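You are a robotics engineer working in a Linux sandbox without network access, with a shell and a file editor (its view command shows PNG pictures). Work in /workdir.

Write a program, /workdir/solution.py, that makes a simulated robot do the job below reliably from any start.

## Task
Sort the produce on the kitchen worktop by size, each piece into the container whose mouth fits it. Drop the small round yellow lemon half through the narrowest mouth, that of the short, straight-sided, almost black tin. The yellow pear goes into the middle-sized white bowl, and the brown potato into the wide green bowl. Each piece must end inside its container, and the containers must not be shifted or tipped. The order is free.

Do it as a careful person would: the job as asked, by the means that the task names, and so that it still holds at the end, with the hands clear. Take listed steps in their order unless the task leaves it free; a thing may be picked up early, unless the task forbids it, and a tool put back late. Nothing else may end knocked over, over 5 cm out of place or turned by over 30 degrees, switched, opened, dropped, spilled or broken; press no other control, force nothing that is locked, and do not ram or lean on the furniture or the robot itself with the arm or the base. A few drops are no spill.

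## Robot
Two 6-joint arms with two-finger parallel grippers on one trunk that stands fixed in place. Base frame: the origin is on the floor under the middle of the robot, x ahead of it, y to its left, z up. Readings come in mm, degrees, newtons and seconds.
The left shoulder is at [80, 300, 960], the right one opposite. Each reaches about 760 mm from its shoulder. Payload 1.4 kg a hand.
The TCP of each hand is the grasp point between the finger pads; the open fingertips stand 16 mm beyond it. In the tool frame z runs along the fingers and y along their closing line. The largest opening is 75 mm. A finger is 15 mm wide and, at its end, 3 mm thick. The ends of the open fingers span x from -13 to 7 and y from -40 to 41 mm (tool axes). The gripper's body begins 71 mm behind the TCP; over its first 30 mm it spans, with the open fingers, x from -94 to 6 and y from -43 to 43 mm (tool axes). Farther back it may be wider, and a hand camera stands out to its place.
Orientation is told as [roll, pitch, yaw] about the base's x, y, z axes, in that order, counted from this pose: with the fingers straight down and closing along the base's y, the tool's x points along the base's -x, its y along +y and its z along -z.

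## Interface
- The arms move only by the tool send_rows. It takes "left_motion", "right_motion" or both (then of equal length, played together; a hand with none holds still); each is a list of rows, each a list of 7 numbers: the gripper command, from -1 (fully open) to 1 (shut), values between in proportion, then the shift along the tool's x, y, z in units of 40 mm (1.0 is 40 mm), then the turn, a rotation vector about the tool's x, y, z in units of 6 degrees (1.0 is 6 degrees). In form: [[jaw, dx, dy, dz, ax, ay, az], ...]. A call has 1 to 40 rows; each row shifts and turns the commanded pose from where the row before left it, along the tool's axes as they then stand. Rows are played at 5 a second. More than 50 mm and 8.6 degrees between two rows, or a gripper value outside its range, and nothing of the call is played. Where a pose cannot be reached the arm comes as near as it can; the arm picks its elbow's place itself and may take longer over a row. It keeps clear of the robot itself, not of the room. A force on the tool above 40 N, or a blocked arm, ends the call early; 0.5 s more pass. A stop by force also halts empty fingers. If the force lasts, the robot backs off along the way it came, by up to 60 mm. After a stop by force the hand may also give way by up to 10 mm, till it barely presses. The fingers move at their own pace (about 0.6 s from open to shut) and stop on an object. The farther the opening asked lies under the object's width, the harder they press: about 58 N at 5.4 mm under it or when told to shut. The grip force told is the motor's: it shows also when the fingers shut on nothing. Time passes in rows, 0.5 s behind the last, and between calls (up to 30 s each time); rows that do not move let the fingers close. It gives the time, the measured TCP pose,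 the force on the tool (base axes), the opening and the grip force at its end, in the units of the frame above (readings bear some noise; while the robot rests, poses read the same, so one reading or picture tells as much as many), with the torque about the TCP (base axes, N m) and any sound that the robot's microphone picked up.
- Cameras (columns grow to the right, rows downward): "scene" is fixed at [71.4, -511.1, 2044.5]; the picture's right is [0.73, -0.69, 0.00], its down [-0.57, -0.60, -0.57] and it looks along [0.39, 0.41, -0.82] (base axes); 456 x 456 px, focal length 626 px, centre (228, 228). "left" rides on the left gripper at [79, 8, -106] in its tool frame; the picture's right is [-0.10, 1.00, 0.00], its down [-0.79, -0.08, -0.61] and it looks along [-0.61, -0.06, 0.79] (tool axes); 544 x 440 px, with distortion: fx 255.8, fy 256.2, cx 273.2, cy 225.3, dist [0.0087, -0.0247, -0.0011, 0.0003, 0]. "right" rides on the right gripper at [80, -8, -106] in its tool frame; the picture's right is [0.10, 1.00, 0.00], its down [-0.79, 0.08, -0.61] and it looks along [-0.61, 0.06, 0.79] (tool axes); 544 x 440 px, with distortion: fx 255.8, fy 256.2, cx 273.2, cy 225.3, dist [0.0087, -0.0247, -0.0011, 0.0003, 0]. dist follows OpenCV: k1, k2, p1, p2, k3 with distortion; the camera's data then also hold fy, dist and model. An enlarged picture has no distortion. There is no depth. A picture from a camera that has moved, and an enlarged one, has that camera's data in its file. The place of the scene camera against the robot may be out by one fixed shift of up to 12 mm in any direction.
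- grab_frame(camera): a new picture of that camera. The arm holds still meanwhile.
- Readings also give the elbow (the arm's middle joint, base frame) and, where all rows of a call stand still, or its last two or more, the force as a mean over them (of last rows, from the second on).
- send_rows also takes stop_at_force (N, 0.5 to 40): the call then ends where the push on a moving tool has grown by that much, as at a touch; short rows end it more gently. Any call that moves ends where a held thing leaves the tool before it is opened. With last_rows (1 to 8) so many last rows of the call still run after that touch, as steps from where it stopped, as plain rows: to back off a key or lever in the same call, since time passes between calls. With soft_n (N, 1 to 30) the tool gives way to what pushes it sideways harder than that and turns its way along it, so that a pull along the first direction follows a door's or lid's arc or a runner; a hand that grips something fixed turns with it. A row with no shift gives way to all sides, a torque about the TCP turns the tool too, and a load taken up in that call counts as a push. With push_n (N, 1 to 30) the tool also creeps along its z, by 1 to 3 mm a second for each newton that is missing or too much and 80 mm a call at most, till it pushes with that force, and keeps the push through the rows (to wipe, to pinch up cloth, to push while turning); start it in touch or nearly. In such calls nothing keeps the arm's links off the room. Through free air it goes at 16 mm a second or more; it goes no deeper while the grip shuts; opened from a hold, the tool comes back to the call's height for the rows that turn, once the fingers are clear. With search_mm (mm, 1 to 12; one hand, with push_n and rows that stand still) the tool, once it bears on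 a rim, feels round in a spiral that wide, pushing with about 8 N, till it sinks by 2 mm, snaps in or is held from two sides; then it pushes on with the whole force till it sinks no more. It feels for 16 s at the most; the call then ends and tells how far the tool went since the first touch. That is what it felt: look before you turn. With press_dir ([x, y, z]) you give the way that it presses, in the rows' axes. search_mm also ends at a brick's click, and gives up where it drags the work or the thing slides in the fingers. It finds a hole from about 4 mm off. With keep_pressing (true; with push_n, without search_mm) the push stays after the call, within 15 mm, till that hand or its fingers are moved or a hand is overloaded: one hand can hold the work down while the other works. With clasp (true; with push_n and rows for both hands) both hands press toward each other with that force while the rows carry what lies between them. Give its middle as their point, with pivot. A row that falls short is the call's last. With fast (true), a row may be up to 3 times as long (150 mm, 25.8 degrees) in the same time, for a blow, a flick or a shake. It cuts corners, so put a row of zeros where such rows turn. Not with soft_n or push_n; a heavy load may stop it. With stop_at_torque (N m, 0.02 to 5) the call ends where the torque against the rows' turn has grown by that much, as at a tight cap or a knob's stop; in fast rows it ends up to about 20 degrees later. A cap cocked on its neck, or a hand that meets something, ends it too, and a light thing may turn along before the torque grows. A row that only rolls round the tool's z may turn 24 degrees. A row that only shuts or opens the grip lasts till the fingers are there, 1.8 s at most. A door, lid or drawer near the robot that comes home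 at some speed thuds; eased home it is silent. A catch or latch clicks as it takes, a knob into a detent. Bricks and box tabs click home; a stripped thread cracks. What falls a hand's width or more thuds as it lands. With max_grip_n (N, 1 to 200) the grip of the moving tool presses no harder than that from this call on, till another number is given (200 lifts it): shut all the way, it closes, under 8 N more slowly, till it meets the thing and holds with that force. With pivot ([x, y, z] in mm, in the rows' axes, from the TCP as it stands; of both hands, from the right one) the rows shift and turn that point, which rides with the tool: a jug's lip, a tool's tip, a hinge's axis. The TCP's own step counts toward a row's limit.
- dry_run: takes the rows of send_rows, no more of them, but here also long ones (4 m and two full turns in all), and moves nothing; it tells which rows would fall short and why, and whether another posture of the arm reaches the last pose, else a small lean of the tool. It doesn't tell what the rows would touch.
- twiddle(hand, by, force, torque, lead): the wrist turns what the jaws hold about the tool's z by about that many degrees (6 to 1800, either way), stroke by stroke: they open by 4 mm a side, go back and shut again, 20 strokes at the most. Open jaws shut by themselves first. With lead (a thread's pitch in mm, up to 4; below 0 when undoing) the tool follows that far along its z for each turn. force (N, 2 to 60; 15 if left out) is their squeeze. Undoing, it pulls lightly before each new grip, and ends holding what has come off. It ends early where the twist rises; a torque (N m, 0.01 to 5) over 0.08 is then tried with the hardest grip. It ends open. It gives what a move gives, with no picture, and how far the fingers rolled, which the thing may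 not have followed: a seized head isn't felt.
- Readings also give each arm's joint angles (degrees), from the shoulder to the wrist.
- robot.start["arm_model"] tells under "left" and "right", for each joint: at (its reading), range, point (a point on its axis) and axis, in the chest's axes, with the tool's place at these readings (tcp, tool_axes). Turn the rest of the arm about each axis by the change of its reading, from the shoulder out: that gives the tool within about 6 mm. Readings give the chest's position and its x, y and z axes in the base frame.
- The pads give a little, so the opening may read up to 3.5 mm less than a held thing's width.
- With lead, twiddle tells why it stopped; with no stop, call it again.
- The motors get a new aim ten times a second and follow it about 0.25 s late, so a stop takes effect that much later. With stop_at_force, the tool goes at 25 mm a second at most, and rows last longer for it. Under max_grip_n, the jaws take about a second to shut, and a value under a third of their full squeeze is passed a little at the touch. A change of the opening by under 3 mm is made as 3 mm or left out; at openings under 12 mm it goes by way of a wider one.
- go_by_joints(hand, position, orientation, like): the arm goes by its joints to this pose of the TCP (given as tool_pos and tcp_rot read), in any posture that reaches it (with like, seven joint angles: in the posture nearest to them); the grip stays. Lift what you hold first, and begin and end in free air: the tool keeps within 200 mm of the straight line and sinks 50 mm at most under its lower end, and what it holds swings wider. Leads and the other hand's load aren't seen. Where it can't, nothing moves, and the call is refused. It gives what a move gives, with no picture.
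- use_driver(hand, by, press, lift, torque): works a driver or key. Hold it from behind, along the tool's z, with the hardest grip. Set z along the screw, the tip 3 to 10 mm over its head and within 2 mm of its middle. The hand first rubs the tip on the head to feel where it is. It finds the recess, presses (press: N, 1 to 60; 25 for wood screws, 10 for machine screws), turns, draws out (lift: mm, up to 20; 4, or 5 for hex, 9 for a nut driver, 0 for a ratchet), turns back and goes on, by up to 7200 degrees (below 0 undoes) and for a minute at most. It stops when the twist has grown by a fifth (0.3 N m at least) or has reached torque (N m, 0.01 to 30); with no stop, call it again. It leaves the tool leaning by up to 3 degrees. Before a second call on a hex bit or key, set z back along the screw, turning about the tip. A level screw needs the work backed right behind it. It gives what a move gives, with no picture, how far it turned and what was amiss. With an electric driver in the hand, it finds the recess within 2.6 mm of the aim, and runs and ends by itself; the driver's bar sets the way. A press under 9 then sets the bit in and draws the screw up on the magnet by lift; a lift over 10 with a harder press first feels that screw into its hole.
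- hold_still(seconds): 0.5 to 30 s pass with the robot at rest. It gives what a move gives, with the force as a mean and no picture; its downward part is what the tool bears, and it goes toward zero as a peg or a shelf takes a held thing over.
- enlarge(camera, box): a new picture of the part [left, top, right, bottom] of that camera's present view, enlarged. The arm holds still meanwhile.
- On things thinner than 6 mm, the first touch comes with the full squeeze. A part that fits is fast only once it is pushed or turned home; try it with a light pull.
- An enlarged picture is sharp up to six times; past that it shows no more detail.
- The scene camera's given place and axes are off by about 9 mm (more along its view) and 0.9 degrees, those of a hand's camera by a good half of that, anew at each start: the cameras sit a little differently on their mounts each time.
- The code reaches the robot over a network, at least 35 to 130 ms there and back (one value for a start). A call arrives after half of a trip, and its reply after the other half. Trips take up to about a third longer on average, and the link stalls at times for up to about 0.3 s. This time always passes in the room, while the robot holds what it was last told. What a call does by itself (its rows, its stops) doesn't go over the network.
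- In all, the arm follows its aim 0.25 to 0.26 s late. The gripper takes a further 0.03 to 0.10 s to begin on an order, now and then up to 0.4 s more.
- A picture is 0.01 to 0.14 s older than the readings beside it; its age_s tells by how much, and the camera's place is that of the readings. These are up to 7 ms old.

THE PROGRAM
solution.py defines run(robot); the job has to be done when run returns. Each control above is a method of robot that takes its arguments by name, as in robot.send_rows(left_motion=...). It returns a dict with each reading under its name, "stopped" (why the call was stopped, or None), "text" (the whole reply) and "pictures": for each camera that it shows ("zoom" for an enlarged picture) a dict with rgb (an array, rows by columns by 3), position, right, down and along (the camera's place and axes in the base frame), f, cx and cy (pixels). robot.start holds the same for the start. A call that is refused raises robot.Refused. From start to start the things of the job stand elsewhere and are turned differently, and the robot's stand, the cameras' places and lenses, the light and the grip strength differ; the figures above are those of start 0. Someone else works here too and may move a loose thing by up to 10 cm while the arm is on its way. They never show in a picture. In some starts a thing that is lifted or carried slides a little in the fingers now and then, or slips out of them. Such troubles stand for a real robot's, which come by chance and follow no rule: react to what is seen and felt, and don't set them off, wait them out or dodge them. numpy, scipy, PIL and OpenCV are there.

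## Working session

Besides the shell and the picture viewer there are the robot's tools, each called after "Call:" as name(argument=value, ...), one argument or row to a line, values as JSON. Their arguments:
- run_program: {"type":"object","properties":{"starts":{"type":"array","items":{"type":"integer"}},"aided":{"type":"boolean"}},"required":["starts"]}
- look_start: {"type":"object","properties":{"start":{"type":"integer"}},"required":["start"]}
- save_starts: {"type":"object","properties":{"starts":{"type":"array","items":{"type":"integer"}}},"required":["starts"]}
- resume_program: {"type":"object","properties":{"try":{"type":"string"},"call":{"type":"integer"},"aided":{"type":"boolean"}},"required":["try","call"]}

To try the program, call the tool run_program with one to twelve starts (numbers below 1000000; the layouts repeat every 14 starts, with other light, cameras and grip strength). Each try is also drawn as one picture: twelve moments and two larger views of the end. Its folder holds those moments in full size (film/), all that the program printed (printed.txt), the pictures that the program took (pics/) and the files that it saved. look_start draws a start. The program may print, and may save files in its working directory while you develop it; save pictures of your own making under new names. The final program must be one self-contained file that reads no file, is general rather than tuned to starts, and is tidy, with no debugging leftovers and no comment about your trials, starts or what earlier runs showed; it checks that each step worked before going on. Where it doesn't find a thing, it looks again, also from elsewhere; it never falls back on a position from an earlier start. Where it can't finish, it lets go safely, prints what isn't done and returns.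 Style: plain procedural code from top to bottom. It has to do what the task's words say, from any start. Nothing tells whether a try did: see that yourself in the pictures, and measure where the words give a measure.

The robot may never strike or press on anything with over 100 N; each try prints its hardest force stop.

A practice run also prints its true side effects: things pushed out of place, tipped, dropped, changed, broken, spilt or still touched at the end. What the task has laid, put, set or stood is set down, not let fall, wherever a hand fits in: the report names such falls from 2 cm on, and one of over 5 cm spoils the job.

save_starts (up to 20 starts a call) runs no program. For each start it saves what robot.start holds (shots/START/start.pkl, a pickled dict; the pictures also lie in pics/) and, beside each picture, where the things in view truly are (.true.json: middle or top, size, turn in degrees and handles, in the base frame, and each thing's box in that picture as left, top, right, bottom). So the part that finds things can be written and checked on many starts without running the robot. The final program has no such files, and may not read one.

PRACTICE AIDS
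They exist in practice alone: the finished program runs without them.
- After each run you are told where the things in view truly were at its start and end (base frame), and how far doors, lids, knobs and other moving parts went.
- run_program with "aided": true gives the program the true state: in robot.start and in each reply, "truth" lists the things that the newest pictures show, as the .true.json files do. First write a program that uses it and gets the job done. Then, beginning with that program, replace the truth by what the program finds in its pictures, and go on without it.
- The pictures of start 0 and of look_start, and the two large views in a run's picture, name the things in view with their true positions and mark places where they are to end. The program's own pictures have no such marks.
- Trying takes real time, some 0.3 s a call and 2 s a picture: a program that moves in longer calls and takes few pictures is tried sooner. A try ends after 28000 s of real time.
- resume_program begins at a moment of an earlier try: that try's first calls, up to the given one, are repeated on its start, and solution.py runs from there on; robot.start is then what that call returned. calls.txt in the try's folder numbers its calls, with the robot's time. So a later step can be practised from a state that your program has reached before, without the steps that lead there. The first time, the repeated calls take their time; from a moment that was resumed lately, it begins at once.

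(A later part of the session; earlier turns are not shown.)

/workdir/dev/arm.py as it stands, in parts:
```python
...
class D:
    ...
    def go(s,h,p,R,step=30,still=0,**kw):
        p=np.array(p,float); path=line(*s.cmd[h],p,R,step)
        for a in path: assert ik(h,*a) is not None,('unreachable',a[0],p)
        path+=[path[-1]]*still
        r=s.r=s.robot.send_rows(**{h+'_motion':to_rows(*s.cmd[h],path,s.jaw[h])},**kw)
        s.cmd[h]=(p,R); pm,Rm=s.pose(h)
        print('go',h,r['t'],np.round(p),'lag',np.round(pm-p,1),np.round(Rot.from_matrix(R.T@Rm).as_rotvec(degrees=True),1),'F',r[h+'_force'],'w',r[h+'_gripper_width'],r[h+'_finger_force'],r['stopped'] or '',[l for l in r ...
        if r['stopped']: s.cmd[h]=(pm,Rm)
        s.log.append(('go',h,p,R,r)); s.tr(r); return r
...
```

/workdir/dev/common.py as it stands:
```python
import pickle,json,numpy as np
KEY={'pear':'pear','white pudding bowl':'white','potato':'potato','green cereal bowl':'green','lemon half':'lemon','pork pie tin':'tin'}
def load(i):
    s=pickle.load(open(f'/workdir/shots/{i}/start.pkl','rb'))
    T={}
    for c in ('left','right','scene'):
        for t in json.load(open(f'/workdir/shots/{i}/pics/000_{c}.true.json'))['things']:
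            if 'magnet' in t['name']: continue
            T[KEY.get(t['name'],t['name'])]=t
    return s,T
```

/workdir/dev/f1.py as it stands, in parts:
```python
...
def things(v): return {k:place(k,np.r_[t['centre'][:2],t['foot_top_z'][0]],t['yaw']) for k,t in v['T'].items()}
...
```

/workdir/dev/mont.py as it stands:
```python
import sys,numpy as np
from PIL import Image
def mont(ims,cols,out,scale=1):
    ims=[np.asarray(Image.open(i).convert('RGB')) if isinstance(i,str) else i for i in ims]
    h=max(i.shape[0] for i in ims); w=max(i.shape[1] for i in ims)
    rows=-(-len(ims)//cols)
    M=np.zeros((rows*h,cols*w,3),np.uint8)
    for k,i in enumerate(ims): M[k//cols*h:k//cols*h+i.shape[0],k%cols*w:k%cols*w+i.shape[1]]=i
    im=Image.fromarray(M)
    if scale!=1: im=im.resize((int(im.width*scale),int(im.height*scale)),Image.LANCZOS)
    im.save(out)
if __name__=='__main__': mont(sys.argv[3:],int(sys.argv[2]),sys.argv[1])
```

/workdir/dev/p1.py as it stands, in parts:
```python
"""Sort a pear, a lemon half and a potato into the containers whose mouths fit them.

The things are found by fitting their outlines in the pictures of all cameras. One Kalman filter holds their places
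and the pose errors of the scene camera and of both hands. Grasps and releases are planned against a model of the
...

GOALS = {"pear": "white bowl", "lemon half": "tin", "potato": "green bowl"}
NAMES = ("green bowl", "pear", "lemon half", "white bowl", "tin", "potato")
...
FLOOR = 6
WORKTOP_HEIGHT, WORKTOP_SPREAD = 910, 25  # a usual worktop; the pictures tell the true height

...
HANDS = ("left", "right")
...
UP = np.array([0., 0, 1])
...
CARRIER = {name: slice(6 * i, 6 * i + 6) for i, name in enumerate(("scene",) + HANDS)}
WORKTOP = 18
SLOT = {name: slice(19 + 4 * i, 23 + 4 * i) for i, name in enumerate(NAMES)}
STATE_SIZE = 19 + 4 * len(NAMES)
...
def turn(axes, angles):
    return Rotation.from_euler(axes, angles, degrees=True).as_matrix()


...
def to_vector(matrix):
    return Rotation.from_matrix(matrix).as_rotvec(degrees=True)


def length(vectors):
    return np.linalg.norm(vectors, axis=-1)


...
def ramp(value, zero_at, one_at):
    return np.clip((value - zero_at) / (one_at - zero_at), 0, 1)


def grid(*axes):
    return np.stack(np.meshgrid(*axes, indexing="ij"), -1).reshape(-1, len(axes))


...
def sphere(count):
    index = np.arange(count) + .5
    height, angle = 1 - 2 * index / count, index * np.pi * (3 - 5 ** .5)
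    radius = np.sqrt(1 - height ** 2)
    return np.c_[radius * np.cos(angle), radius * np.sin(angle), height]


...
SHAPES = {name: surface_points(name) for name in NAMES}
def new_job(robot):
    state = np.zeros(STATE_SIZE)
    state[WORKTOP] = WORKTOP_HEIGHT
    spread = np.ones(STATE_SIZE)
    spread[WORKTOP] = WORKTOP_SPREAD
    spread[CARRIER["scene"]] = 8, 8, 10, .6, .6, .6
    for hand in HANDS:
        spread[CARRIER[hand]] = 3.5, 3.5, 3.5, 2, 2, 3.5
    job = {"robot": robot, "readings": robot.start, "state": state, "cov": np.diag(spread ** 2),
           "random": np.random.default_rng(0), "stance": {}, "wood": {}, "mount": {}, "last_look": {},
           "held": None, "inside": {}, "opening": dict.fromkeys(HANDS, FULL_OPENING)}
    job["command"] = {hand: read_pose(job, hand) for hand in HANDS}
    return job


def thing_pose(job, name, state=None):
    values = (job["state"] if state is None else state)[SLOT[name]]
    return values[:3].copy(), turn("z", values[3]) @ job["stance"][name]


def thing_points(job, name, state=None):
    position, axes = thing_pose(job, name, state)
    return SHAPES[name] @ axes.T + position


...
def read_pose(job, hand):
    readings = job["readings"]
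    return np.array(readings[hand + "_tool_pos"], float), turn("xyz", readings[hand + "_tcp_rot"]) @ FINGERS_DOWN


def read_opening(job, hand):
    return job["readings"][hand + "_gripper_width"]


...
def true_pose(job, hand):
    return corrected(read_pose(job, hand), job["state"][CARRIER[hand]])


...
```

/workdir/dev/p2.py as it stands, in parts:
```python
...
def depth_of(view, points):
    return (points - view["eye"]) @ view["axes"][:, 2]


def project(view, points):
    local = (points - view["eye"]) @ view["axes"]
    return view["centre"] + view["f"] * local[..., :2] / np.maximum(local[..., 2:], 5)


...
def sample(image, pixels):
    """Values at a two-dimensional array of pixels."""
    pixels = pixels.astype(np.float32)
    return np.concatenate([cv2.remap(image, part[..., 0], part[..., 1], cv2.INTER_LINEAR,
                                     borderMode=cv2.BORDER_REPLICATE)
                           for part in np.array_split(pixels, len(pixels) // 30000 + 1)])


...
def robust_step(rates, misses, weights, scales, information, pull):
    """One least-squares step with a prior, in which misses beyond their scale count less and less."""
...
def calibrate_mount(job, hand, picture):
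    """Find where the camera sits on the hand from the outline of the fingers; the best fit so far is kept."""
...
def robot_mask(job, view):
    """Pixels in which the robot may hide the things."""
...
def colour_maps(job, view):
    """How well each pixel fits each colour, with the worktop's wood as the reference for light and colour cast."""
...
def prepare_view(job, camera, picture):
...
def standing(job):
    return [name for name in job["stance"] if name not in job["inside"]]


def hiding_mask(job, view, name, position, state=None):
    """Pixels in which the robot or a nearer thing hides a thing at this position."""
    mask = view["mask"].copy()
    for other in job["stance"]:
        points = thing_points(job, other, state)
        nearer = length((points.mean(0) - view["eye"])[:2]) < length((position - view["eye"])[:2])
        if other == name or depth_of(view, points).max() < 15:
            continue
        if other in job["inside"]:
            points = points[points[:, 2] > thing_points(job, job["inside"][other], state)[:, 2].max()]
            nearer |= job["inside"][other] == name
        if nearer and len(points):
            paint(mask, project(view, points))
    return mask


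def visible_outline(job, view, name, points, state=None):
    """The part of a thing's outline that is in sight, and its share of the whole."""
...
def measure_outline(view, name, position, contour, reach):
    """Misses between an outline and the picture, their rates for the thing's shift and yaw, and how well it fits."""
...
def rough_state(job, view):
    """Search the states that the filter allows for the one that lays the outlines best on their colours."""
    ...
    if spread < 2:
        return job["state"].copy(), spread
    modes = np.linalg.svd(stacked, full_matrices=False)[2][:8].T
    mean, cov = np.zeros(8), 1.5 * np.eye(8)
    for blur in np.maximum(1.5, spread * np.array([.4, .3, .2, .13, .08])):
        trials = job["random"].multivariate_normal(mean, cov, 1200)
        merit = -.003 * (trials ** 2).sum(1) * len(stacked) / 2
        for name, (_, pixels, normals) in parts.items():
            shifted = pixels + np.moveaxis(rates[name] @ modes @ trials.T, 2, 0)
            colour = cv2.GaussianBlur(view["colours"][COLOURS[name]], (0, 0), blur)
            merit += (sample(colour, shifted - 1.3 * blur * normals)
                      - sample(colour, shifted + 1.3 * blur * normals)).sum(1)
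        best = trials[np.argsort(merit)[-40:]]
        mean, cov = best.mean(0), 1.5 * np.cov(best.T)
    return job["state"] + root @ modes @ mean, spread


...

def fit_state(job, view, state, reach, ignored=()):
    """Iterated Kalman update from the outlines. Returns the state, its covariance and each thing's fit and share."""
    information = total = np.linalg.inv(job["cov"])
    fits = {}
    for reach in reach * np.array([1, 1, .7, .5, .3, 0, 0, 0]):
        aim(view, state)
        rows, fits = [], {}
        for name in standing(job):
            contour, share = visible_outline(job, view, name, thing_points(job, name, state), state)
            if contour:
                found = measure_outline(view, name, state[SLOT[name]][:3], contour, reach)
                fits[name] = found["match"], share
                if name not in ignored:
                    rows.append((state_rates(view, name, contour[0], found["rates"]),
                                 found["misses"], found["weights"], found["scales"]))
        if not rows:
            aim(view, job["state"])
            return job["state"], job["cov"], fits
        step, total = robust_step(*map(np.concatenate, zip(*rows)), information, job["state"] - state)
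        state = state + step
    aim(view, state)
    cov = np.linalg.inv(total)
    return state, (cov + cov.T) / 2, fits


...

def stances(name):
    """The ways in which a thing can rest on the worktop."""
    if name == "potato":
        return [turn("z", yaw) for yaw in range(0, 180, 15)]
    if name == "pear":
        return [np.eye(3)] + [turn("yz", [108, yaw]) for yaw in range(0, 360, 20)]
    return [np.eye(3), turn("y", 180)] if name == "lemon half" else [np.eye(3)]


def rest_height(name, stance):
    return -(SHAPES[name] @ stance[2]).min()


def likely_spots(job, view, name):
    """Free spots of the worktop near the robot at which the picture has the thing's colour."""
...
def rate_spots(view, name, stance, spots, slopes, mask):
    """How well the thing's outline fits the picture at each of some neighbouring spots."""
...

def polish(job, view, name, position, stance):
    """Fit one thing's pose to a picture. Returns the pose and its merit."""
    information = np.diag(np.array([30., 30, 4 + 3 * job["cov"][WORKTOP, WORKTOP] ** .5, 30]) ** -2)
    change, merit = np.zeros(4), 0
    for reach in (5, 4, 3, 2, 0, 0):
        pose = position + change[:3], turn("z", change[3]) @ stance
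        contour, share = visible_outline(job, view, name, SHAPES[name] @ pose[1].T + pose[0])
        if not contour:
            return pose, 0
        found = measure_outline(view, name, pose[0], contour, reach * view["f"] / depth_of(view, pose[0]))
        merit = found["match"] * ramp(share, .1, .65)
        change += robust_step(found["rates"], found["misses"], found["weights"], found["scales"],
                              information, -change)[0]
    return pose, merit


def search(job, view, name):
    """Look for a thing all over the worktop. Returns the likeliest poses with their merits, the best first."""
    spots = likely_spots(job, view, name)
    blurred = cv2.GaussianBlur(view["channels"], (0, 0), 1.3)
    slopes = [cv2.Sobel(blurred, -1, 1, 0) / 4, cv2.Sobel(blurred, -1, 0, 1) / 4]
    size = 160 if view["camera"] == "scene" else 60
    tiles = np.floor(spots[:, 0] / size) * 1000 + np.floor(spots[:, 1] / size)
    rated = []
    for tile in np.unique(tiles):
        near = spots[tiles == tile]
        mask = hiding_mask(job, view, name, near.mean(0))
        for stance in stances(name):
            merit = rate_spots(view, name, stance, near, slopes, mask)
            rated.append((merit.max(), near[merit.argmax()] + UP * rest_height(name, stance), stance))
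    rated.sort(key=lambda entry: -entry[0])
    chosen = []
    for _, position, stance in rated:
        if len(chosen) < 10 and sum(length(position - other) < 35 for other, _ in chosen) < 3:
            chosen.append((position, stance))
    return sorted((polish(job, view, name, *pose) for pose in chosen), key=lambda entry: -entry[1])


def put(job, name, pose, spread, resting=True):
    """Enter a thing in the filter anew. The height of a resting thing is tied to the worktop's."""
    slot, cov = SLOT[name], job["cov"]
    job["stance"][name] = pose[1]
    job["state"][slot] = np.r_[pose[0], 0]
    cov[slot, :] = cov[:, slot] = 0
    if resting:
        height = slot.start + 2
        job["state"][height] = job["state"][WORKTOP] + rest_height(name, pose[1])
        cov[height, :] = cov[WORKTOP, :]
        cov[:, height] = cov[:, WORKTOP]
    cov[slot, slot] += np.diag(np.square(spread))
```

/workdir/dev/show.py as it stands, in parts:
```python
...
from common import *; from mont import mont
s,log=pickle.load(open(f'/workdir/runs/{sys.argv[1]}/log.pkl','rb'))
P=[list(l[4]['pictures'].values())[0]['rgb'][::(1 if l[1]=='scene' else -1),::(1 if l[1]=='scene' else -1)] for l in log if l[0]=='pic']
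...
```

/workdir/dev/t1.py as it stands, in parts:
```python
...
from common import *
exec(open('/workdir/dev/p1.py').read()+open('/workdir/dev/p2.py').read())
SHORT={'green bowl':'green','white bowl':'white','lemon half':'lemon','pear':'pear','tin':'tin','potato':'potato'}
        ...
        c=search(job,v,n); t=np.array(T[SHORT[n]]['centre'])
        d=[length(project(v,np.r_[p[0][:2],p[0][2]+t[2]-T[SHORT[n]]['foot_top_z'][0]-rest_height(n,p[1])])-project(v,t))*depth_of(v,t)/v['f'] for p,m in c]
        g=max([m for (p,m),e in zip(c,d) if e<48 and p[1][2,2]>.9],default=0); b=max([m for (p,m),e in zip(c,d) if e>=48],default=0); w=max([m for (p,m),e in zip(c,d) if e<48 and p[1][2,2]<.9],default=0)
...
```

View /workdir/dev/v.png

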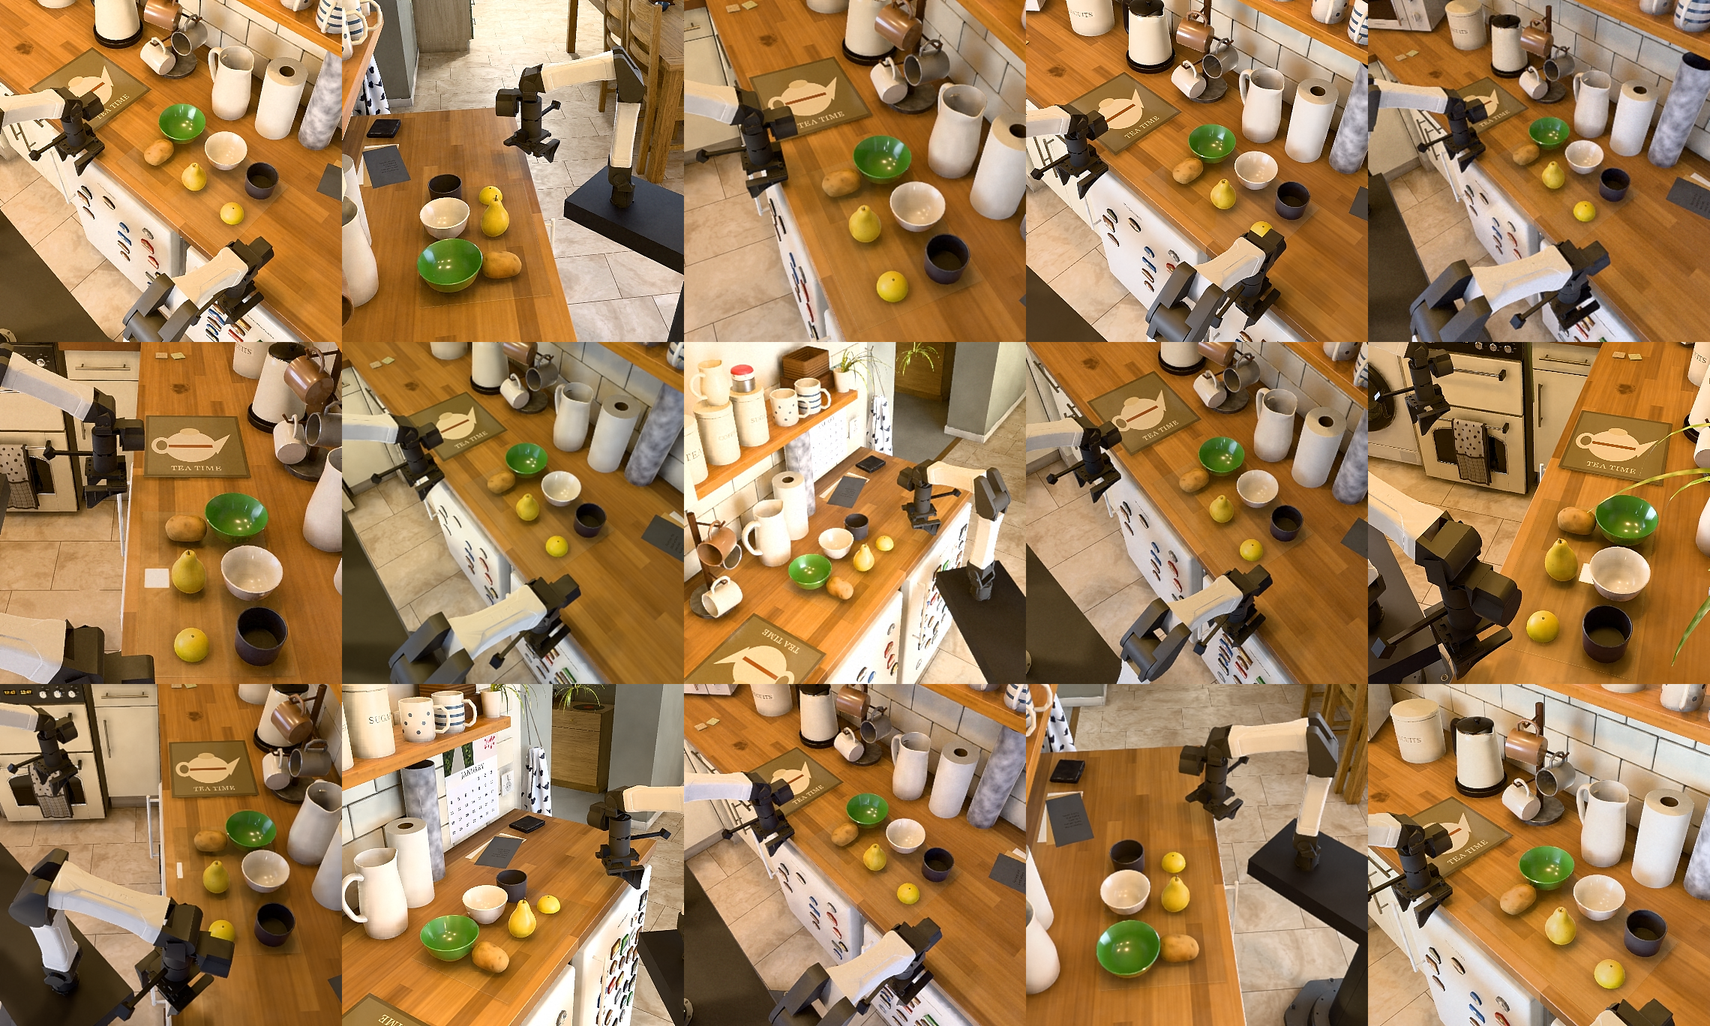

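```bash
cd /workdir && cat runs/010_start0/pics/015_zoom.json; echo; cat runs/010_start0/pics/000_scene.json; echo
python3 - <<'E'
import re
p=open('dev/p2.py').read()
old=p[p.index('def search(job'):p.index('def put(job')]
new='''def search(job, view, name):
    """Look for a thing all over the worktop, first as it usually stands. Returns its likeliest pose and the merit."""
    spots = likely_spots(job, view, name)
    blurred = cv2.GaussianBlur(view["channels"], (0, 0), 1.3)
    slopes = [cv2.Sobel(blurred, -1, 1, 0) / 4, cv2.Sobel(blurred, -1, 0, 1) / 4]
    size = 160 if view["camera"] == "scene" else 60
    numbers = np.floor(spots[:, 0] / size) * 1000 + np.floor(spots[:, 1] / size)
    tiles = [spots[numbers == number] for number in np.unique(numbers)]
    masks = [hiding_mask(job, view, name, tile.mean(0)) for tile in tiles]
    best = None, 0
    for group, trust in ((usual_stances(name), 1), (toppled_stances(name), .85)):
        rated, tried = [], []
        for stance in group if best[1] < trust else ():
            for tile, mask in zip(tiles, masks):
                merit = rate_spots(view, name, stance, tile, slopes, mask)
                rated.append((merit.max(), tile[merit.argmax()] + UP * rest_height(name, stance), stance))
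        for _, position, stance in sorted(rated, key=lambda entry: -entry[0]):
            if len(tried) < 10 and sum(length(position - other) < 35 for other in tried) < 3:
                tried.append(position)
                pose, merit = polish(job, view, name, (position, stance), 30, 2 + 3 * worktop_spread(job))
                best = max(best, (pose, trust * merit * plausibility(job, name, pose)), key=lambda entry: entry[1])
    return best


'''
p=p.replace(old,new)
old=p[p.index('def stances(name)'):p.index('def rest_height')]
new='''def usual_stances(name):
    return [turn("z", yaw) for yaw in range(0, 180, 15)] if name == "potato" else [np.eye(3)]


def toppled_stances(name):
    if name == "pear":
        return [turn("yz", [108, yaw]) for yaw in range(0, 360, 20)]
    return [turn("y", 180)] if name == "lemon half" else []


def worktop_spread(job):
    return job["cov"][WORKTOP, WORKTOP] ** .5


def plausibility(job, name, pose):
    """A find counts for less the farther it lies from the other things."""
    others = [length(thing_pose(job, other)[0] - pose[0]) for other in standing(job) if other != name]
    return 1 - .25 * ramp(min(others, default=0), 220, 450)


'''
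p=p.replace(old,new)
old=p[p.index('def polish(job'):p.index('def search(job')]
new='''def polish(job, view, name, pose, sideways, upward):
    """Fit one thing's pose, known within the given spreads, to a picture. Returns the pose and its merit."""
    position, stance = pose
    information = np.diag(np.array([sideways, sideways, upward, sideways], float) ** -2)
    change, merit = np.zeros(4), 0
    for reach in (6, 5, 4, 3, 2, 0, 0):
        pose = position + change[:3], turn("z", change[3]) @ stance
        contour, share = visible_outline(job, view, name, SHAPES[name] @ pose[1].T + pose[0])
        if not contour:
            return pose, 0
        found = measure_outline(view, name, pose[0], contour, reach * view["f"] / depth_of(view, pose[0]))
        merit = found["match"] * ramp(share, .1, .6)
        change += robust_step(found["rates"], found["misses"], found["weights"], found["scales"],
                              information, -change)[0]
    return pose, merit


'''
p=p.replace(old,new)
p=p.replace('''if name not in job["inside"]]''','''if name not in job["inside"] and name != job["held"]]''')
p=p.replace('''        if nearer and len(points):''','''        if (nearer or job["held"] in (name, other)) and len(points):''') if False else p
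p=p.replace('''        if nearer and len(points):''','''        if (nearer or other == job["held"]) and len(points):''')
p=p.rstrip('\n')+'''


# ---------------------------------------------------------------- looking

def missing(job):
    return [name for name in NAMES if name not in job["stance"]]


def follow_hand(job):
    """Keep the held piece's entry where the hand has it."""
    if job["held"]:
        put(job, job["held"], combine(true_pose(job, job["hand"]), job["grip"]), (1, 1, 1, 1), resting=False)


def allow_for_drift(job, camera):
    """Things creep a little between looks, and a hand's pose error changes with its posture."""
    drift = np.zeros(STATE_SIZE)
    for name in standing(job):
        drift[SLOT[name]] = (.7, .7, .1, 1) if name in GOALS else (.4, .4, .1, 0)
    if camera in HANDS:
        pose = read_pose(job, camera)
        shift, twist = relative(job["last look"].get(camera, pose), pose)
        change = min(2, .03 + length(shift) / 250 + length(to_vector(twist)) / 40)
        drift[CARRIER[camera]] = np.repeat([1.5, .5], 3) * change ** .5
        job["last look"][camera] = pose
    job["cov"] = job["cov"] + np.diag(drift ** 2)


def take_in(job, camera, picture):
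    """Update the filter from a picture. Returns the view; its "seen" names the things whose outlines fit."""
    allow_for_drift(job, camera)
    follow_hand(job)
    view = prepare_view(job, camera, picture)
    start, spread = rough_state(job, view)
    reach = np.clip(2 + spread, 3, 6)
    state, cov, fits = fit_state(job, view, start, reach, standing(job))
    view["seen"] = [name for name, (match, _) in fits.items() if match > FITS]
    if len(view["seen"]) < len(fits):
        state, cov, fits = fit_state(job, view, start, reach, view["seen"])
    job.update(state=state, cov=cov)
    view["mask"] = robot_mask(job, view)
    follow_hand(job)
    doubtful = [name for name, (match, share) in fits.items() if match < FOUND and share > .3]
    for name in doubtful + missing(job):
        pose, merit = search(job, view, name)
        if merit > FOUND and (name not in view["seen"] or merit > fits[name][0] + .15):
            put(job, name, pose, (25, 25, .7, 20))
            view["colours"] = colour_maps(job, view)
            job["state"], job["cov"], _ = fit_state(job, view, rough_start(job, name, pose), 3, [name])
            view["seen"].append(name)
    return view


def rough_start(job, name, pose):
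    state = job["state"].copy()
    state[SLOT[name]][:3] = pose[0]
    return state


def look(job, camera):
    return take_in(job, camera, job["robot"].grab_frame(camera=camera)["pictures"][camera])


def look_closely(job, names, margin):
    """An enlarged scene picture of the named things and what lies within the margin round them."""
    view = prepare_view(job, "scene", job["robot"].start["pictures"]["scene"])
    pixels = project(view, np.vstack([thing_points(job, name).mean(0) + margin * sphere(40) for name in names]))
    low, high = pixels.min(0), pixels.max(0)
    half = view["size"] * np.clip(((high - low) / view["size"]).max(), .2, 1) / 2
    middle = np.clip((low + high) / 2, half, view["size"] - half)
    box = np.r_[middle - half, middle + half].round().astype(int).tolist()
    return take_in(job, "scene", job["robot"].enlarge(camera="scene", box=box)["pictures"]["zoom"])


'''
p=p.replace('def fit_state(job, view, state, reach, ignored=()):','def fit_state(job, view, state, reach, used):').replace('if name not in ignored:','if name in used:')
open('dev/p2.py','w').write(p)
p=open('dev/p1.py').read()
p=p.replace('"last_look"','"last look"').replace('''"held": None, "inside"''','''"hand": None, "held": None, "grip": None, "inside"''')
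p=p.replace('''def grid(*axes):''','''def combine(frame, pose):
    return frame[0] + frame[1] @ pose[0], frame[1] @ pose[1]


def relative(frame, pose):
    return frame[1].T @ (pose[0] - frame[0]), frame[1].T @ pose[1]


def shifted(pose, shift):
    return pose[0] + shift, pose[1]


def placed(points, pose):
    return points @ pose[1].T + pose[0]


def grid(*axes):''')
p=p.replace('''WORKTOP_HEIGHT, WORKTOP_SPREAD =''','''FITS, FOUND = .5, .68  # share of an outline that must fit to keep track of a thing, and to accept a new find
WORKTOP_HEIGHT, WORKTOP_SPREAD =''')
open('dev/p1.py','w').write(p.rstrip('\n')+'\n\n\n')
p=open('dev/p2.py').read()
p=p.replace('''            shifted = pixels + np.moveaxis''','''            moved = pixels + np.moveaxis''').replace('sample(colour, shifted - 1.3','sample(colour, moved - 1.3').replace('sample(colour, shifted + 1.3','sample(colour, moved + 1.3')
open('dev/p2.py','w').write(p)
E
cat > dev/t2.py <<'E'
import sys,time,types; sys.path.insert(0,'/workdir/dev')
from common import *
from mont import mont
exec(open('/workdir/dev/p1.py').read()+open('/workdir/dev/p2.py').read())
LONG={'green cereal bowl':'green bowl','white pudding bowl':'white bowl','lemon half':'lemon half','pear':'pear','pork pie tin':'tin','potato':'potato'}
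s,log=pickle.load(open(f'/workdir/runs/{sys.argv[1]}/log.pkl','rb'))
job=new_job(types.SimpleNamespace(start=s)); T={}
def tr(r):
    for t in r.get('truth',[]):
        if t['name'] in LONG: T[LONG[t['name']]]=t
_fit=fit_state; F={}
def fit_state(*a):
    r=_fit(*a); F.clear(); F.update(r[2]); return r
_search=search
def search(job,view,name):
    r=_search(job,view,name); print('      search',name,'was',np.round(F.get(name,(0,0)),2),round(r[1],2),r[0] and np.round(r[0][0])); return r
ims=[]
def rep(v,k):
    o=''
    for n in standing(job):
        P=thing_points(job,n); c=(P.min(0)+P.max(0))/2
        if n in F: o+=' %s %.2f/%.1f %s'%(n[:3],*F[n],np.round(c-T[n]['centre']).astype(int))
    print(k,v['camera'],'z%.1f'%(job['state'][WORKTOP]-T['tin']['foot_top_z'][0]),np.round(job['state'][CARRIER[v['camera']]],1),o)
    im=np.clip(v['rgb'],0,255).astype(np.uint8)
    for n in job['stance']:
        c,_=visible_outline(job,v,n,thing_points(job,n))
        if c:
            for p in c[1]: cv2.circle(im,tuple(np.round(p).astype(int).tolist()),1,(0,255,255) if n in v['seen'] else (255,0,0),-1)
    im=np.ascontiguousarray(im if v['camera']=='scene' else im[::-1,::-1]); cv2.putText(im,str(k),(5,25),0,.8,(255,255,255),2); ims.append(im)
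tr(s)
for h in HANDS: calibrate_mount(job,h,s['pictures'][h])
rep(take_in(job,'scene',s['pictures']['scene']),0); k=0; t0=time.time()
for e in log:
    if e[0]!='pic': continue
    job['readings']=e[3]; tr(e[4]); k+=1
    h=e[1]
    if h in HANDS:
        n={'lemon':'lemon half'}.get(e[2],e[2])
        if e[3][h+'_finger_force']>10 and not job['held'] and n in GOALS:
            job.update(held=n,hand=h,grip=relative(true_pose(job,h),thing_pose(job,n))); print('grip',np.round(job['grip'][0],1),e[3][h+'_gripper_width'])
        if e[3][h+'_finger_force']<10 and job['held']:
            job['inside'][job['held']]=GOALS[job['held']]; put(job,job['held'],(thing_pose(job,GOALS[n])[0]+UP*(6+rest_height(n,np.eye(3))),np.eye(3)),[1]*4,False); job['held']=None
    v=take_in(job,h,list(e[4]['pictures'].values())[0]); rep(v,k)
    if job['held'] and h in HANDS:
        p,m=polish(job,v,job['held'],thing_pose(job,job['held']),6,6); print('      held',np.round(relative(true_pose(job,h),p)[0],1),round(m,2))
print(time.time()-t0)
pickle.dump(ims,open('/workdir/dev/ims.pkl','wb'))
E
python3 dev/t2.py 010_start1
```

```text
{"position": [71.4, -511.1, 2044.5], "right": [0.7262, -0.6875, 0.0], "down": [-0.5672, -0.5991, -0.5652], "along": [0.3886, 0.4104, -0.825], "f": 2505.7, "cx": 140.0, "cy": 188.0, "age_s": 0.072}
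{"position": [71.4, -511.1, 2044.5], "right": [0.7262, -0.6875, 0.0], "down": [-0.5672, -0.5991, -0.5652], "along": [0.3886, 0.4104, -0.825], "f": 626.4, "cx": 228.0, "cy": 228.0, "age_s": 0.054}
      search green bowl was [0 0] 0.98 [ 631. -395.  920.]
      search pear was [0 0] 0.8 [ 449. -431.  949.]
      search lemon half was [0 0] 0.93 [ 340. -543.  903.]
      search white bowl was [0 0] 1.0 [ 528. -520.  918.]
      search tin was [0 0] 0.95 [ 432. -624.  907.]
      search potato was [0 0] 0.9 [ 536. -338.  934.]
0 scene z-7.8 [-0.3 -0.5  3.2  0.   0.  -0. ]  gre 0.96/1.0 [-10  13  -8] pea 0.83/1.0 [-9 12 -7] lem 0.91/0.7 [-9 14 -8] whi 1.00/0.9 [-9 13 -8] tin 0.94/0.6 [-6 16 -8] pot 0.85/0.8 [-7 12 -7]
1 right z1.5 [ 1.8  0.9 -1.5 -0.7  1.3 -0.6]  gre 0.87/0.7 [-1  4  1] pea 0.95/1.0 [0 1 2] lem 1.00/0.3 [1 1 2] whi 0.78/0.6 [1 2 2] tin 0.93/1.0 [1 2 1] pot 0.81/1.0 [2 1 2]
2 right z1.6 [ 2.1  1.6 -1.4 -0.6  1.3 -0.6]  gre 0.89/0.4 [-1  3  1] pea 0.90/1.0 [0 1 2] lem 1.00/0.2 [1 1 2] whi 0.90/0.5 [0 2 2] tin 0.97/0.6 [1 1 1] pot 0.82/1.0 [2 1 2]
3 right z1.5 [ 2.2  1.7 -1.4 -0.6  1.4 -0.6]  gre 0.95/0.4 [-1  3  1] pea 0.89/1.0 [0 1 2] lem 1.00/0.2 [1 1 2] whi 0.84/0.5 [0 2 2] tin 0.98/0.6 [1 1 1] pot 0.76/1.0 [2 1 2]
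4 right z1.5 [ 2.1  2.7 -0.9 -0.7  1.4 -0.4]  gre 0.00/0.2 [-1  2  1] pea 0.92/0.6 [0 1 2] whi 0.85/0.4 [-1  1  2] tin 1.00/0.5 [0 1 1] pot 0.88/0.9 [2 0 2]
      search pear was [0.21 0.49] 0.27 [ 448. -564.  962.]
      search lemon half was [0.67 0.55] 0.2 [ 374. -542.  959.]
5 scene z1.6 [-6.2 -1.7 -1.   0.4 -0.4  0.4]  gre 1.00/0.3 [-1  2  1] pea 0.21/0.5 [0 1 2] lem 0.67/0.5 [0 1 2] whi 1.00/0.5 [0 1 2] tin 0.96/0.4 [1 1 1] pot 0.97/0.4 [3 0 2]
grip [-4.8 -2.5  6.6] 61.6
6 right z1.5 [ 1.9  2.7 -0.8 -0.7  1.4 -0.4]  gre 0.00/0.2 [-1  2  1] whi 0.85/0.4 [0 1 2] tin 0.99/0.5 [1 1 1] pot 0.88/1.0 [3 0 2]
      held [-6.3 -1.   8.7] 0.72
7 right z1.3 [ 2.1  2.3 -0.  -0.7  1.6 -0.2]  gre 0.01/0.2 [0 2 1] whi 0.89/0.4 [0 1 1] tin 0.94/0.5 [1 1 1] pot 0.88/1.0 [3 0 1]
      held [-6.5 -1.3  9.2] 0.72
8 right z1.4 [ 2.   2.2  0.1 -0.6  1.5 -0.5]  gre 0.84/0.5 [0 2 1] whi 0.77/0.7 [0 1 1] tin 0.96/0.5 [1 0 1] pot 0.88/1.0 [3 0 2]
      held [-5.9 -0.6  8.5] 0.72
9 right z1.4 [ 2.1  2.   0.2 -0.6  1.5 -0.5]  gre 0.83/0.5 [0 2 1] whi 0.79/0.8 [0 1 1] tin 0.94/0.5 [1 0 1] pot 0.91/1.0 [3 0 2]
      held [-5.9 -0.6  8.5] 0.71
10 right z1.4 [ 3.1  3.4 -0.2 -0.3  1.6 -0.4]  gre 0.79/0.7 [-1  1  1] whi 0.98/0.9 [-1  1  1] tin 1.00/0.2 [-1  1  1]
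      held [-6.  -0.6  8.3] 0.63
11 right z1.7 [ 4.5  2.6 -0.2 -0.5  1.3 -0.5]  gre 0.96/0.5 [-1  1  2] whi 0.92/0.6 [-1  0  2] tin 0.97/0.2 [-1  1  1]
      held [-4.8 -2.9  6.6] 0.0
12 scene z1.6 [-7.3 -2.7 -1.1  0.3 -0.3  0.6]  gre 1.00/0.4 [-1  1  1] whi 0.99/0.5 [-1  0  2] tin 0.86/0.3 [-1  1  1]
13 right z1.5 [ 4.3  2.4  0.1 -0.6  1.4 -0.5]  gre 0.95/0.5 [-1  1  1] whi 0.70/0.7 [-1 -1  1] tin 0.99/0.2 [0 1 1]
      search white bowl was [0.65 0.84] 0.75 [ 537. -533.  926.]
14 right z1.6 [ 3.2  1.5 -1.   0.   1.  -0.3]  gre 0.81/0.8 [-1  1  2] lem 0.99/0.5 [0 1 2] whi 0.65/0.8 [-1 -1  2] tin 0.96/1.0 [-1  0  1] pot 0.83/1.0 [ 3 -1  2]
15 scene z1.5 [-8.7 -2.6 -1.9  0.3 -0.2  0.6]  gre 1.00/0.4 [-1  1  1] lem 1.00/0.4 [-1  1  2] whi 0.99/0.8 [-1 -1  2] tin 0.96/0.6 [-1  0  1]
16 right z1.2 [ 4.1  2.4 -1.9 -0.3  1.4 -0.3]  gre 0.85/0.8 [-2  1  1] lem 1.00/1.0 [-2  1  2] whi 0.70/0.8 [-2  0  1] tin 0.96/1.0 [-2  0  1] pot 0.99/0.3 [ 2 -1  1]
17 right z1.2 [ 4.3  2.1 -1.8 -0.4  1.5 -0.2]  gre 0.93/0.6 [-2  1  1] lem 0.97/1.0 [-2  1  2] whi 0.78/0.8 [-2  0  1] tin 1.00/0.8 [-2  0  1]
18 right z1.1 [ 4.5  2.1 -1.8 -0.4  1.5 -0.2]  gre 0.91/0.6 [-2  1  1] lem 0.94/1.0 [-2  1  2] whi 0.88/0.7 [-2  0  1] tin 0.99/0.8 [-1  0  1]
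19 right z1.2 [ 4.6  1.7 -2.3 -0.4  1.6 -0.2]  gre 0.76/0.5 [-1  1  1] lem 0.91/1.0 [-2  0  2] whi 0.78/0.5 [-2  0  1] tin 1.00/0.6 [-1  0  1]
      search white bowl was [0.42 0.39] 0.04 [ 571. -508.  926.]
20 scene z1.2 [-7.8 -2.3 -1.5  0.3 -0.3  0.6]  lem 0.99/0.5 [-2  0  2] whi 0.42/0.4 [-2  0  1] tin 0.97/0.3 [-1  0  1]
grip [ 6.5 -2.7 16.8] 57.5
21 right z1.2 [ 4.6  1.5 -2.2 -0.5  1.7 -0.2]  gre 0.71/0.5 [-1  1  1] whi 0.81/0.5 [-2  0  1] tin 1.00/0.4 [-1  0  1]
      held [ 4.   0.5 19.2] 0.81
22 right z1.1 [ 4.9  1.6 -1.7 -0.6  2.1 -0.3]  gre 0.82/0.5 [-1  1  1] whi 0.83/0.5 [-2  0  1] tin 0.98/0.3 [-1 -1  1]
      held [ 4.3 -1.5 19.4] 0.83
23 right z1.2 [ 3.7  1.  -1.7 -0.4  1.9 -0.2]  gre 0.93/0.5 [-1  0  1] whi 0.78/0.6 [-2  0  1] tin 1.00/0.5 [-1  0  1]
      held [ 3.8 -0.7 20.6] 0.84
24 right z1.2 [ 3.6  1.  -1.7 -0.4  1.9 -0.2]  gre 0.94/0.5 [-1  0  1] whi 0.74/0.6 [-2  0  1] tin 0.97/0.5 [-1  0  1]
      held [ 3.7 -0.7 20.8] 0.85
25 right z1.1 [ 4.3  2.1 -1.1 -0.2  1.9 -0.1]  whi 0.90/0.6 [-2  0  1] tin 0.98/0.8 [-2  0  1]
      held [ 4.8  2.  19.7] 0.81
26 right z1.1 [ 4.3  2.3 -0.4 -0.2  1.9 -0.2]  whi 0.89/0.5 [-2  0  1] tin 0.97/0.7 [-1 -1  1]
      held [ 2.9  2.8 21.2] 0.64
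27 scene z1.0 [-9.6 -2.  -1.9  0.3 -0.2  0.6]  whi 0.75/0.5 [-2  0  1] tin 0.96/0.4 [-2 -1  1]
      search tin was [0.39 0.92] 0.98 [ 445. -624.  927.]
28 right z1.0 [ 4.7  2.1 -0.2 -0.2  2.  -0.1]  whi 0.80/0.5 [-2  0  1] tin 0.99/0.9 [-2  1  1]
      search white bowl was [0.56 0.84] 0.64 [ 537. -533.  926.]
29 right z0.8 [ 2.7  1.1 -0.7  0.   1.5 -0.4]  gre 0.80/0.8 [ 0 -1  1] whi 0.56/0.8 [-1 -1  1] tin 0.95/1.0 [ 2 -3  1] pot 1.00/0.3 [ 3 -2  1]
      search tin was [0.45 0.62] 0.3 [ 426. -641.  925.]
30 scene z0.8 [-10.9  -2.1  -2.1   0.3  -0.2   0.7]  whi 0.91/0.5 [-1 -1  1] tin 0.45/0.6 [ 2 -3  1]
31 right z1.2 [ 0.1 -2.2 -1.5  0.6  0.6 -1.7]  gre 0.80/0.8 [0 0 1] whi 0.71/0.9 [-1 -1  1] tin 0.93/0.7 [ 1 -2  1] pot 0.94/1.0 [ 0 -1  1]
32 right z1.3 [ 1.5 -1.3 -1.2  0.4  0.5 -1.7]  gre 0.78/0.6 [0 0 1] whi 0.82/0.8 [-1 -1  1] tin 0.96/0.4 [ 1 -2  1] pot 0.90/1.0 [-1 -1  1]
33 right z1.2 [ 2.  -1.2 -1.2  0.3  0.5 -1.7]  gre 0.85/0.6 [ 0 -1  1] whi 0.82/0.8 [-1 -1  1] tin 1.00/0.4 [ 1 -2  1] pot 0.87/1.0 [-1 -1  1]
34 right z1.3 [ 1.7 -1.2 -1.   0.2  0.7 -1.6]  gre 0.92/0.3 [ 0 -1  1] whi 0.78/0.6 [-1 -1  1] tin 1.00/0.2 [ 1 -2  1] pot 0.78/0.9 [-1 -1  1]
35 scene z1.3 [-11.1  -1.8  -1.8   0.4  -0.1   0.7]  gre 0.96/0.6 [-1  0  1] whi 1.00/0.2 [-1  0  2] pot 0.94/0.4 [-1 -1  1]
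grip [ 1.9  0.3 11.4] 63.6
36 right z1.3 [ 1.9 -1.3 -1.4  0.2  0.7 -1.6]  gre 0.86/0.3 [-1  0  1] whi 0.83/0.7 [-1  0  2] tin 1.00/0.2 [ 1 -2  1]
      held [ 4.9 -1.5 10.6] 0.97
37 right z1.2 [ 2.  -1.5 -1.1  0.2  0.8 -1.5]  whi 0.83/0.7 [-1  0  1] tin 1.00/0.2 [ 1 -2  1]
      held [ 4.6 -1.4 11. ] 0.98
38 right z1.3 [ 1.1 -2.  -1.   0.3  0.6 -1.5]  gre 0.77/0.6 [-1  0  1] whi 0.78/0.8 [0 0 2] tin 0.93/0.3 [ 1 -2  1]
      held [ 4.5 -0.9 12. ] 0.98
39 right z1.3 [ 1.  -2.2 -0.9  0.4  0.7 -1.6]  gre 0.73/0.6 [-1  0  1] whi 0.80/0.8 [0 0 2] tin 1.00/0.3 [ 1 -2  1]
      held [ 4.5 -0.9 12. ] 0.98
40 right z1.1 [ 1.6  0.9 -0.3  0.1  0.7 -1.3]  gre 0.85/0.8 [1 1 1]
      held [ 4.8 -1.5 10.7] 0.98
41 right z1.2 [ 2.6  0.9 -0.4  0.1  0.4 -1.3]  gre 0.78/0.7 [1 1 1]
      held [ 2.7 -2.3 12.1] 0.42
42 scene z1.2 [-11.7  -0.7  -3.6   0.4  -0.1   0.7]  gre 0.94/0.7 [2 1 1] whi 0.90/0.3 [1 1 2]
43 right z1.2 [ 2.8  1.   0.1  0.1  0.7 -1.3]  gre 0.75/0.9 [1 1 1]
44 right z0.8 [ 2.7  0.9  1.4  0.1  0.9 -1. ]  gre 0.82/1.0 [1 1 0] whi 0.95/0.9 [1 0 1]
45 scene z0.8 [-11.7  -0.4  -2.8   0.4  -0.1   0.7]  gre 0.96/1.0 [1 1 0] whi 0.98/0.6 [1 0 1]
4.544402837753296
```

```bash
cd /workdir; python3 - <<'E'
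import sys,pickle; sys.path.insert(0,'dev')
from mont import mont
I=pickle.load(open('dev/ims.pkl','rb'))
mont([I[k] for k in (1,4,5,10,11,14,19,20,25,26,30,41)],4,'dev/v.png',.8)
E
python3 dev/t2.py 010_start0 | cut -c1-230 | head -50
```

```text
      search green bowl was [0 0] 0.91 [725. 129. 912.]
      search pear was [0 0] 0.99 [631. -15. 917.]
      search lemon half was [0 0] 1.0 [ 633. -164.  893.]
      search white bowl was [0 0] 0.97 [731. -39. 924.]
      search tin was [0 0] 0.93 [ 756. -158.  891.]
      search potato was [0 0] 0.9 [609. 107. 937.]
0 scene z-9.8 [ 0.2 -2.3  1.3 -0.4  0.  -0. ]  gre 0.92/0.9 [ 17 -11  -9] pea 0.98/1.0 [ 14 -11  -9] lem 1.00/1.0 [ 14 -12 -10] whi 0.96/1.0 [ 16 -11 -10] tin 0.90/1.0 [ 17 -13 -10] pot 0.90/1.0 [ 15 -13  -9]
      search white bowl was [0.58 0.64] 0.67 [726. -19. 917.]
1 right z1.5 [ 0.1 -2.8  0.9  0.4  1.6  5.1]  gre 0.96/0.6 [6 1 2] pea 0.86/1.0 [4 1 2] lem 0.99/0.5 [4 1 2] whi 0.58/0.6 [5 1 2] tin 0.92/1.0 [6 0 1] pot 0.87/1.0 [ 5 -2  2]
2 right z1.8 [ 0.3 -3.1  1.1  0.1  1.8  5.2]  gre 0.94/0.4 [5 1 2] pea 0.94/1.0 [4 2 2] lem 0.99/0.4 [3 1 2] whi 0.78/0.5 [4 1 2] tin 0.97/0.8 [5 1 1] pot 0.94/1.0 [ 4 -1  2]
3 right z1.9 [ 0.5 -3.   1.3  0.   1.9  5.2]  gre 0.92/0.3 [5 1 2] pea 0.92/1.0 [4 2 2] lem 0.99/0.4 [3 1 2] whi 0.90/0.4 [4 1 2] tin 0.95/0.7 [4 1 2] pot 0.91/1.0 [ 4 -2  2]
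4 right z2.0 [ 0.7 -3.1  1.2 -0.1  1.9  5.3]  gre 0.00/0.2 [5 2 3] pea 0.87/0.6 [4 2 2] whi 0.77/0.2 [4 1 2] tin 0.93/0.5 [4 1 2] pot 0.86/1.0 [ 4 -1  2]
5 scene z1.9 [-4.1 -5.6  1.2 -0.2 -0.5 -0. ]  gre 0.86/0.3 [4 1 3] lem 1.00/0.3 [4 1 2] whi 0.90/0.2 [4 1 2] pot 0.98/0.9 [ 4 -1  2]
grip [-5.8  2.6  5.5] 62.0
6 right z1.9 [ 0.8 -3.4  1.1 -0.2  1.9  5.3]  gre 0.00/0.2 [4 1 3] whi 1.00/0.3 [4 1 2] tin 0.97/0.5 [4 1 2] pot 0.87/1.0 [ 4 -1  2]
      held [-7.2 -0.1  6.5] 0.61
7 right z2.2 [ 0.4 -2.7  2.1 -0.5  2.   5.2]  gre 0.11/0.2 [5 1 3] whi 0.98/0.3 [4 2 2] tin 0.95/0.5 [4 2 2] pot 0.85/1.0 [ 4 -1  3]
      held [-7.  -0.1  6.6] 0.56
8 right z2.4 [-0.5 -3.1  2.1 -0.3  1.9  5. ]  gre 0.93/0.6 [5 1 3] whi 0.70/0.7 [4 2 2] tin 0.90/0.6 [5 2 2] pot 0.97/1.0 [ 5 -1  3]
      held [-6.4  1.1  6.3] 0.53
      search white bowl was [0.68 0.73] 0.67 [729. -19. 916.]
9 right z2.4 [-0.4 -3.   2.2 -0.3  1.9  5. ]  gre 0.90/0.6 [5 1 3] whi 0.68/0.7 [4 2 2] tin 0.93/0.6 [5 2 2] pot 0.98/1.0 [ 5 -1  3]
      held [-6.5  1.   6.4] 0.49
10 right z2.9 [ 3.9 -2.   0.2 -0.   2.   5.1]  gre 0.97/0.6 [ 3 -1  4] whi 0.76/0.8 [ 1 -1  3] tin 1.00/0.2 [ 1 -1  3]
      held [-6.5  0.9  5.6] 0.47
11 right z2.7 [ 4.1 -2.3  0.5 -0.1  2.1  4.9]  gre 0.95/0.5 [ 2 -1  3] whi 0.74/0.7 [5 2 1] tin 0.99/0.2 [ 1 -1  3]
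      held [-5.6  2.6  5.5] 0.0
12 scene z2.7 [-4.1 -3.8  0.3 -0.2 -0.5  0.1]  gre 0.94/0.4 [ 2 -1  3] whi 0.32/0.2 [5 2 1] tin 1.00/0.3 [1 0 3]
      search white bowl was [0.23 0.75] 0.97 [721. -23. 916.]
13 right z2.6 [ 3.9 -2.2  0.7 -0.2  2.1  4.8]  gre 0.86/0.5 [ 2 -1  3] whi 0.93/0.7 [1 0 2] tin 1.00/0.2 [1 0 3]
      search white bowl was [0.17 0.86] 0.27 [693. -33. 929.]
14 right z2.8 [ 2.2 -0.6 -1.5 -0.3  1.4  4.7]  gre 0.92/0.8 [ 0 -1  4] lem 0.98/0.4 [ 0 -1  3] whi 0.17/0.9 [-1  5  3] tin 0.96/1.0 [0 0 3] pot 0.89/1.0 [ 1 -4  3]
      search white bowl was [0.32 0.78] 0.14 [846.  86. 916.]
15 scene z2.8 [-3.1 -3.5 -0.4 -0.2 -0.6  0. ]  gre 0.94/0.4 [ 0 -1  4] whi 0.32/0.8 [-1  5  3] tin 0.84/0.3 [0 0 3]
      search white bowl was [0.61 0.86] 0.43 [711. -28. 919.]
16 right z2.0 [ 2.7 -0.2 -3.1 -0.4  1.3  4.7]  gre 0.82/0.9 [-2 -1  3] lem 1.00/1.0 [-2 -1  3] whi 0.61/0.9 [0 4 2] tin 0.91/1.0 [-1  0  2] pot 0.95/0.6 [-1 -4  2]
      search white bowl was [0.37 0.8 ] 0.39 [ 710. -296.  911.]
17 right z2.1 [ 2.5  0.  -2.7 -0.5  1.3  4.8]  gre 0.88/0.8 [-2 -1  3] lem 0.96/1.0 [-2 -1  3] whi 0.37/0.8 [0 4 2] tin 0.95/0.8 [-1  0  2] pot 0.89/0.3 [-1 -4  2]
      search white bowl was [0.34 0.77] 0.33 [688. -17. 916.]
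18 right z2.1 [ 2.6 -0.1 -2.4 -0.5  1.4  4.8]  gre 0.90/0.7 [-2  0  3] lem 0.95/1.0 [-3 -1  3] whi 0.34/0.8 [0 4 2] tin 0.95/0.7 [-1  0  2] pot 0.94/0.2 [-1 -4  2]
19 right z2.1 [ 2.3  0.2 -3.3 -0.6  1.4  4.8]  gre 0.86/0.6 [-2  0  3] lem 0.98/1.0 [-2 -1  3] whi 0.87/0.5 [0 3 2] tin 1.00/0.5 [-1  0  2]
20 scene z2.1 [-2.9 -2.7 -0.6 -0.2 -0.7 -0. ]  tin 0.37/0.2 [-1  0  2]
grip [ 8.4  1.6 17.6] 56.8
21 right z2.0 [ 2.2 -0.  -3.1 -0.5  1.5  4.8]  gre 0.84/0.6 [-2  0  3] whi 0.80/0.4 [0 3 2] tin 1.00/0.4 [-2  0  2]
      held [ 7.4  1.2 18.3] 0.78
22 right z2.0 [ 2.2 -0.5 -2.5 -0.3  1.8  4.8]  gre 0.84/0.6 [-1  1  3] whi 0.80/0.5 [0 3 2] tin 0.83/0.3 [-1  0  2]
      held [ 7.4  0.1 18.8] 0.83
      search white bowl was [0.64 0.75] 0.69 [728. -19. 911.]
23 right z2.0 [ 2.2  0.2 -2.7 -0.4  1.8  4.8]  gre 0.83/0.7 [-1  0  3] whi 0.64/0.8 [0 2 2] tin 0.91/0.8 [-1  0  2] pot 0.98/0.2 [-1 -3  2]
      search white bowl was [0.67 0.84] 0.63 [718. -28. 917.]
```

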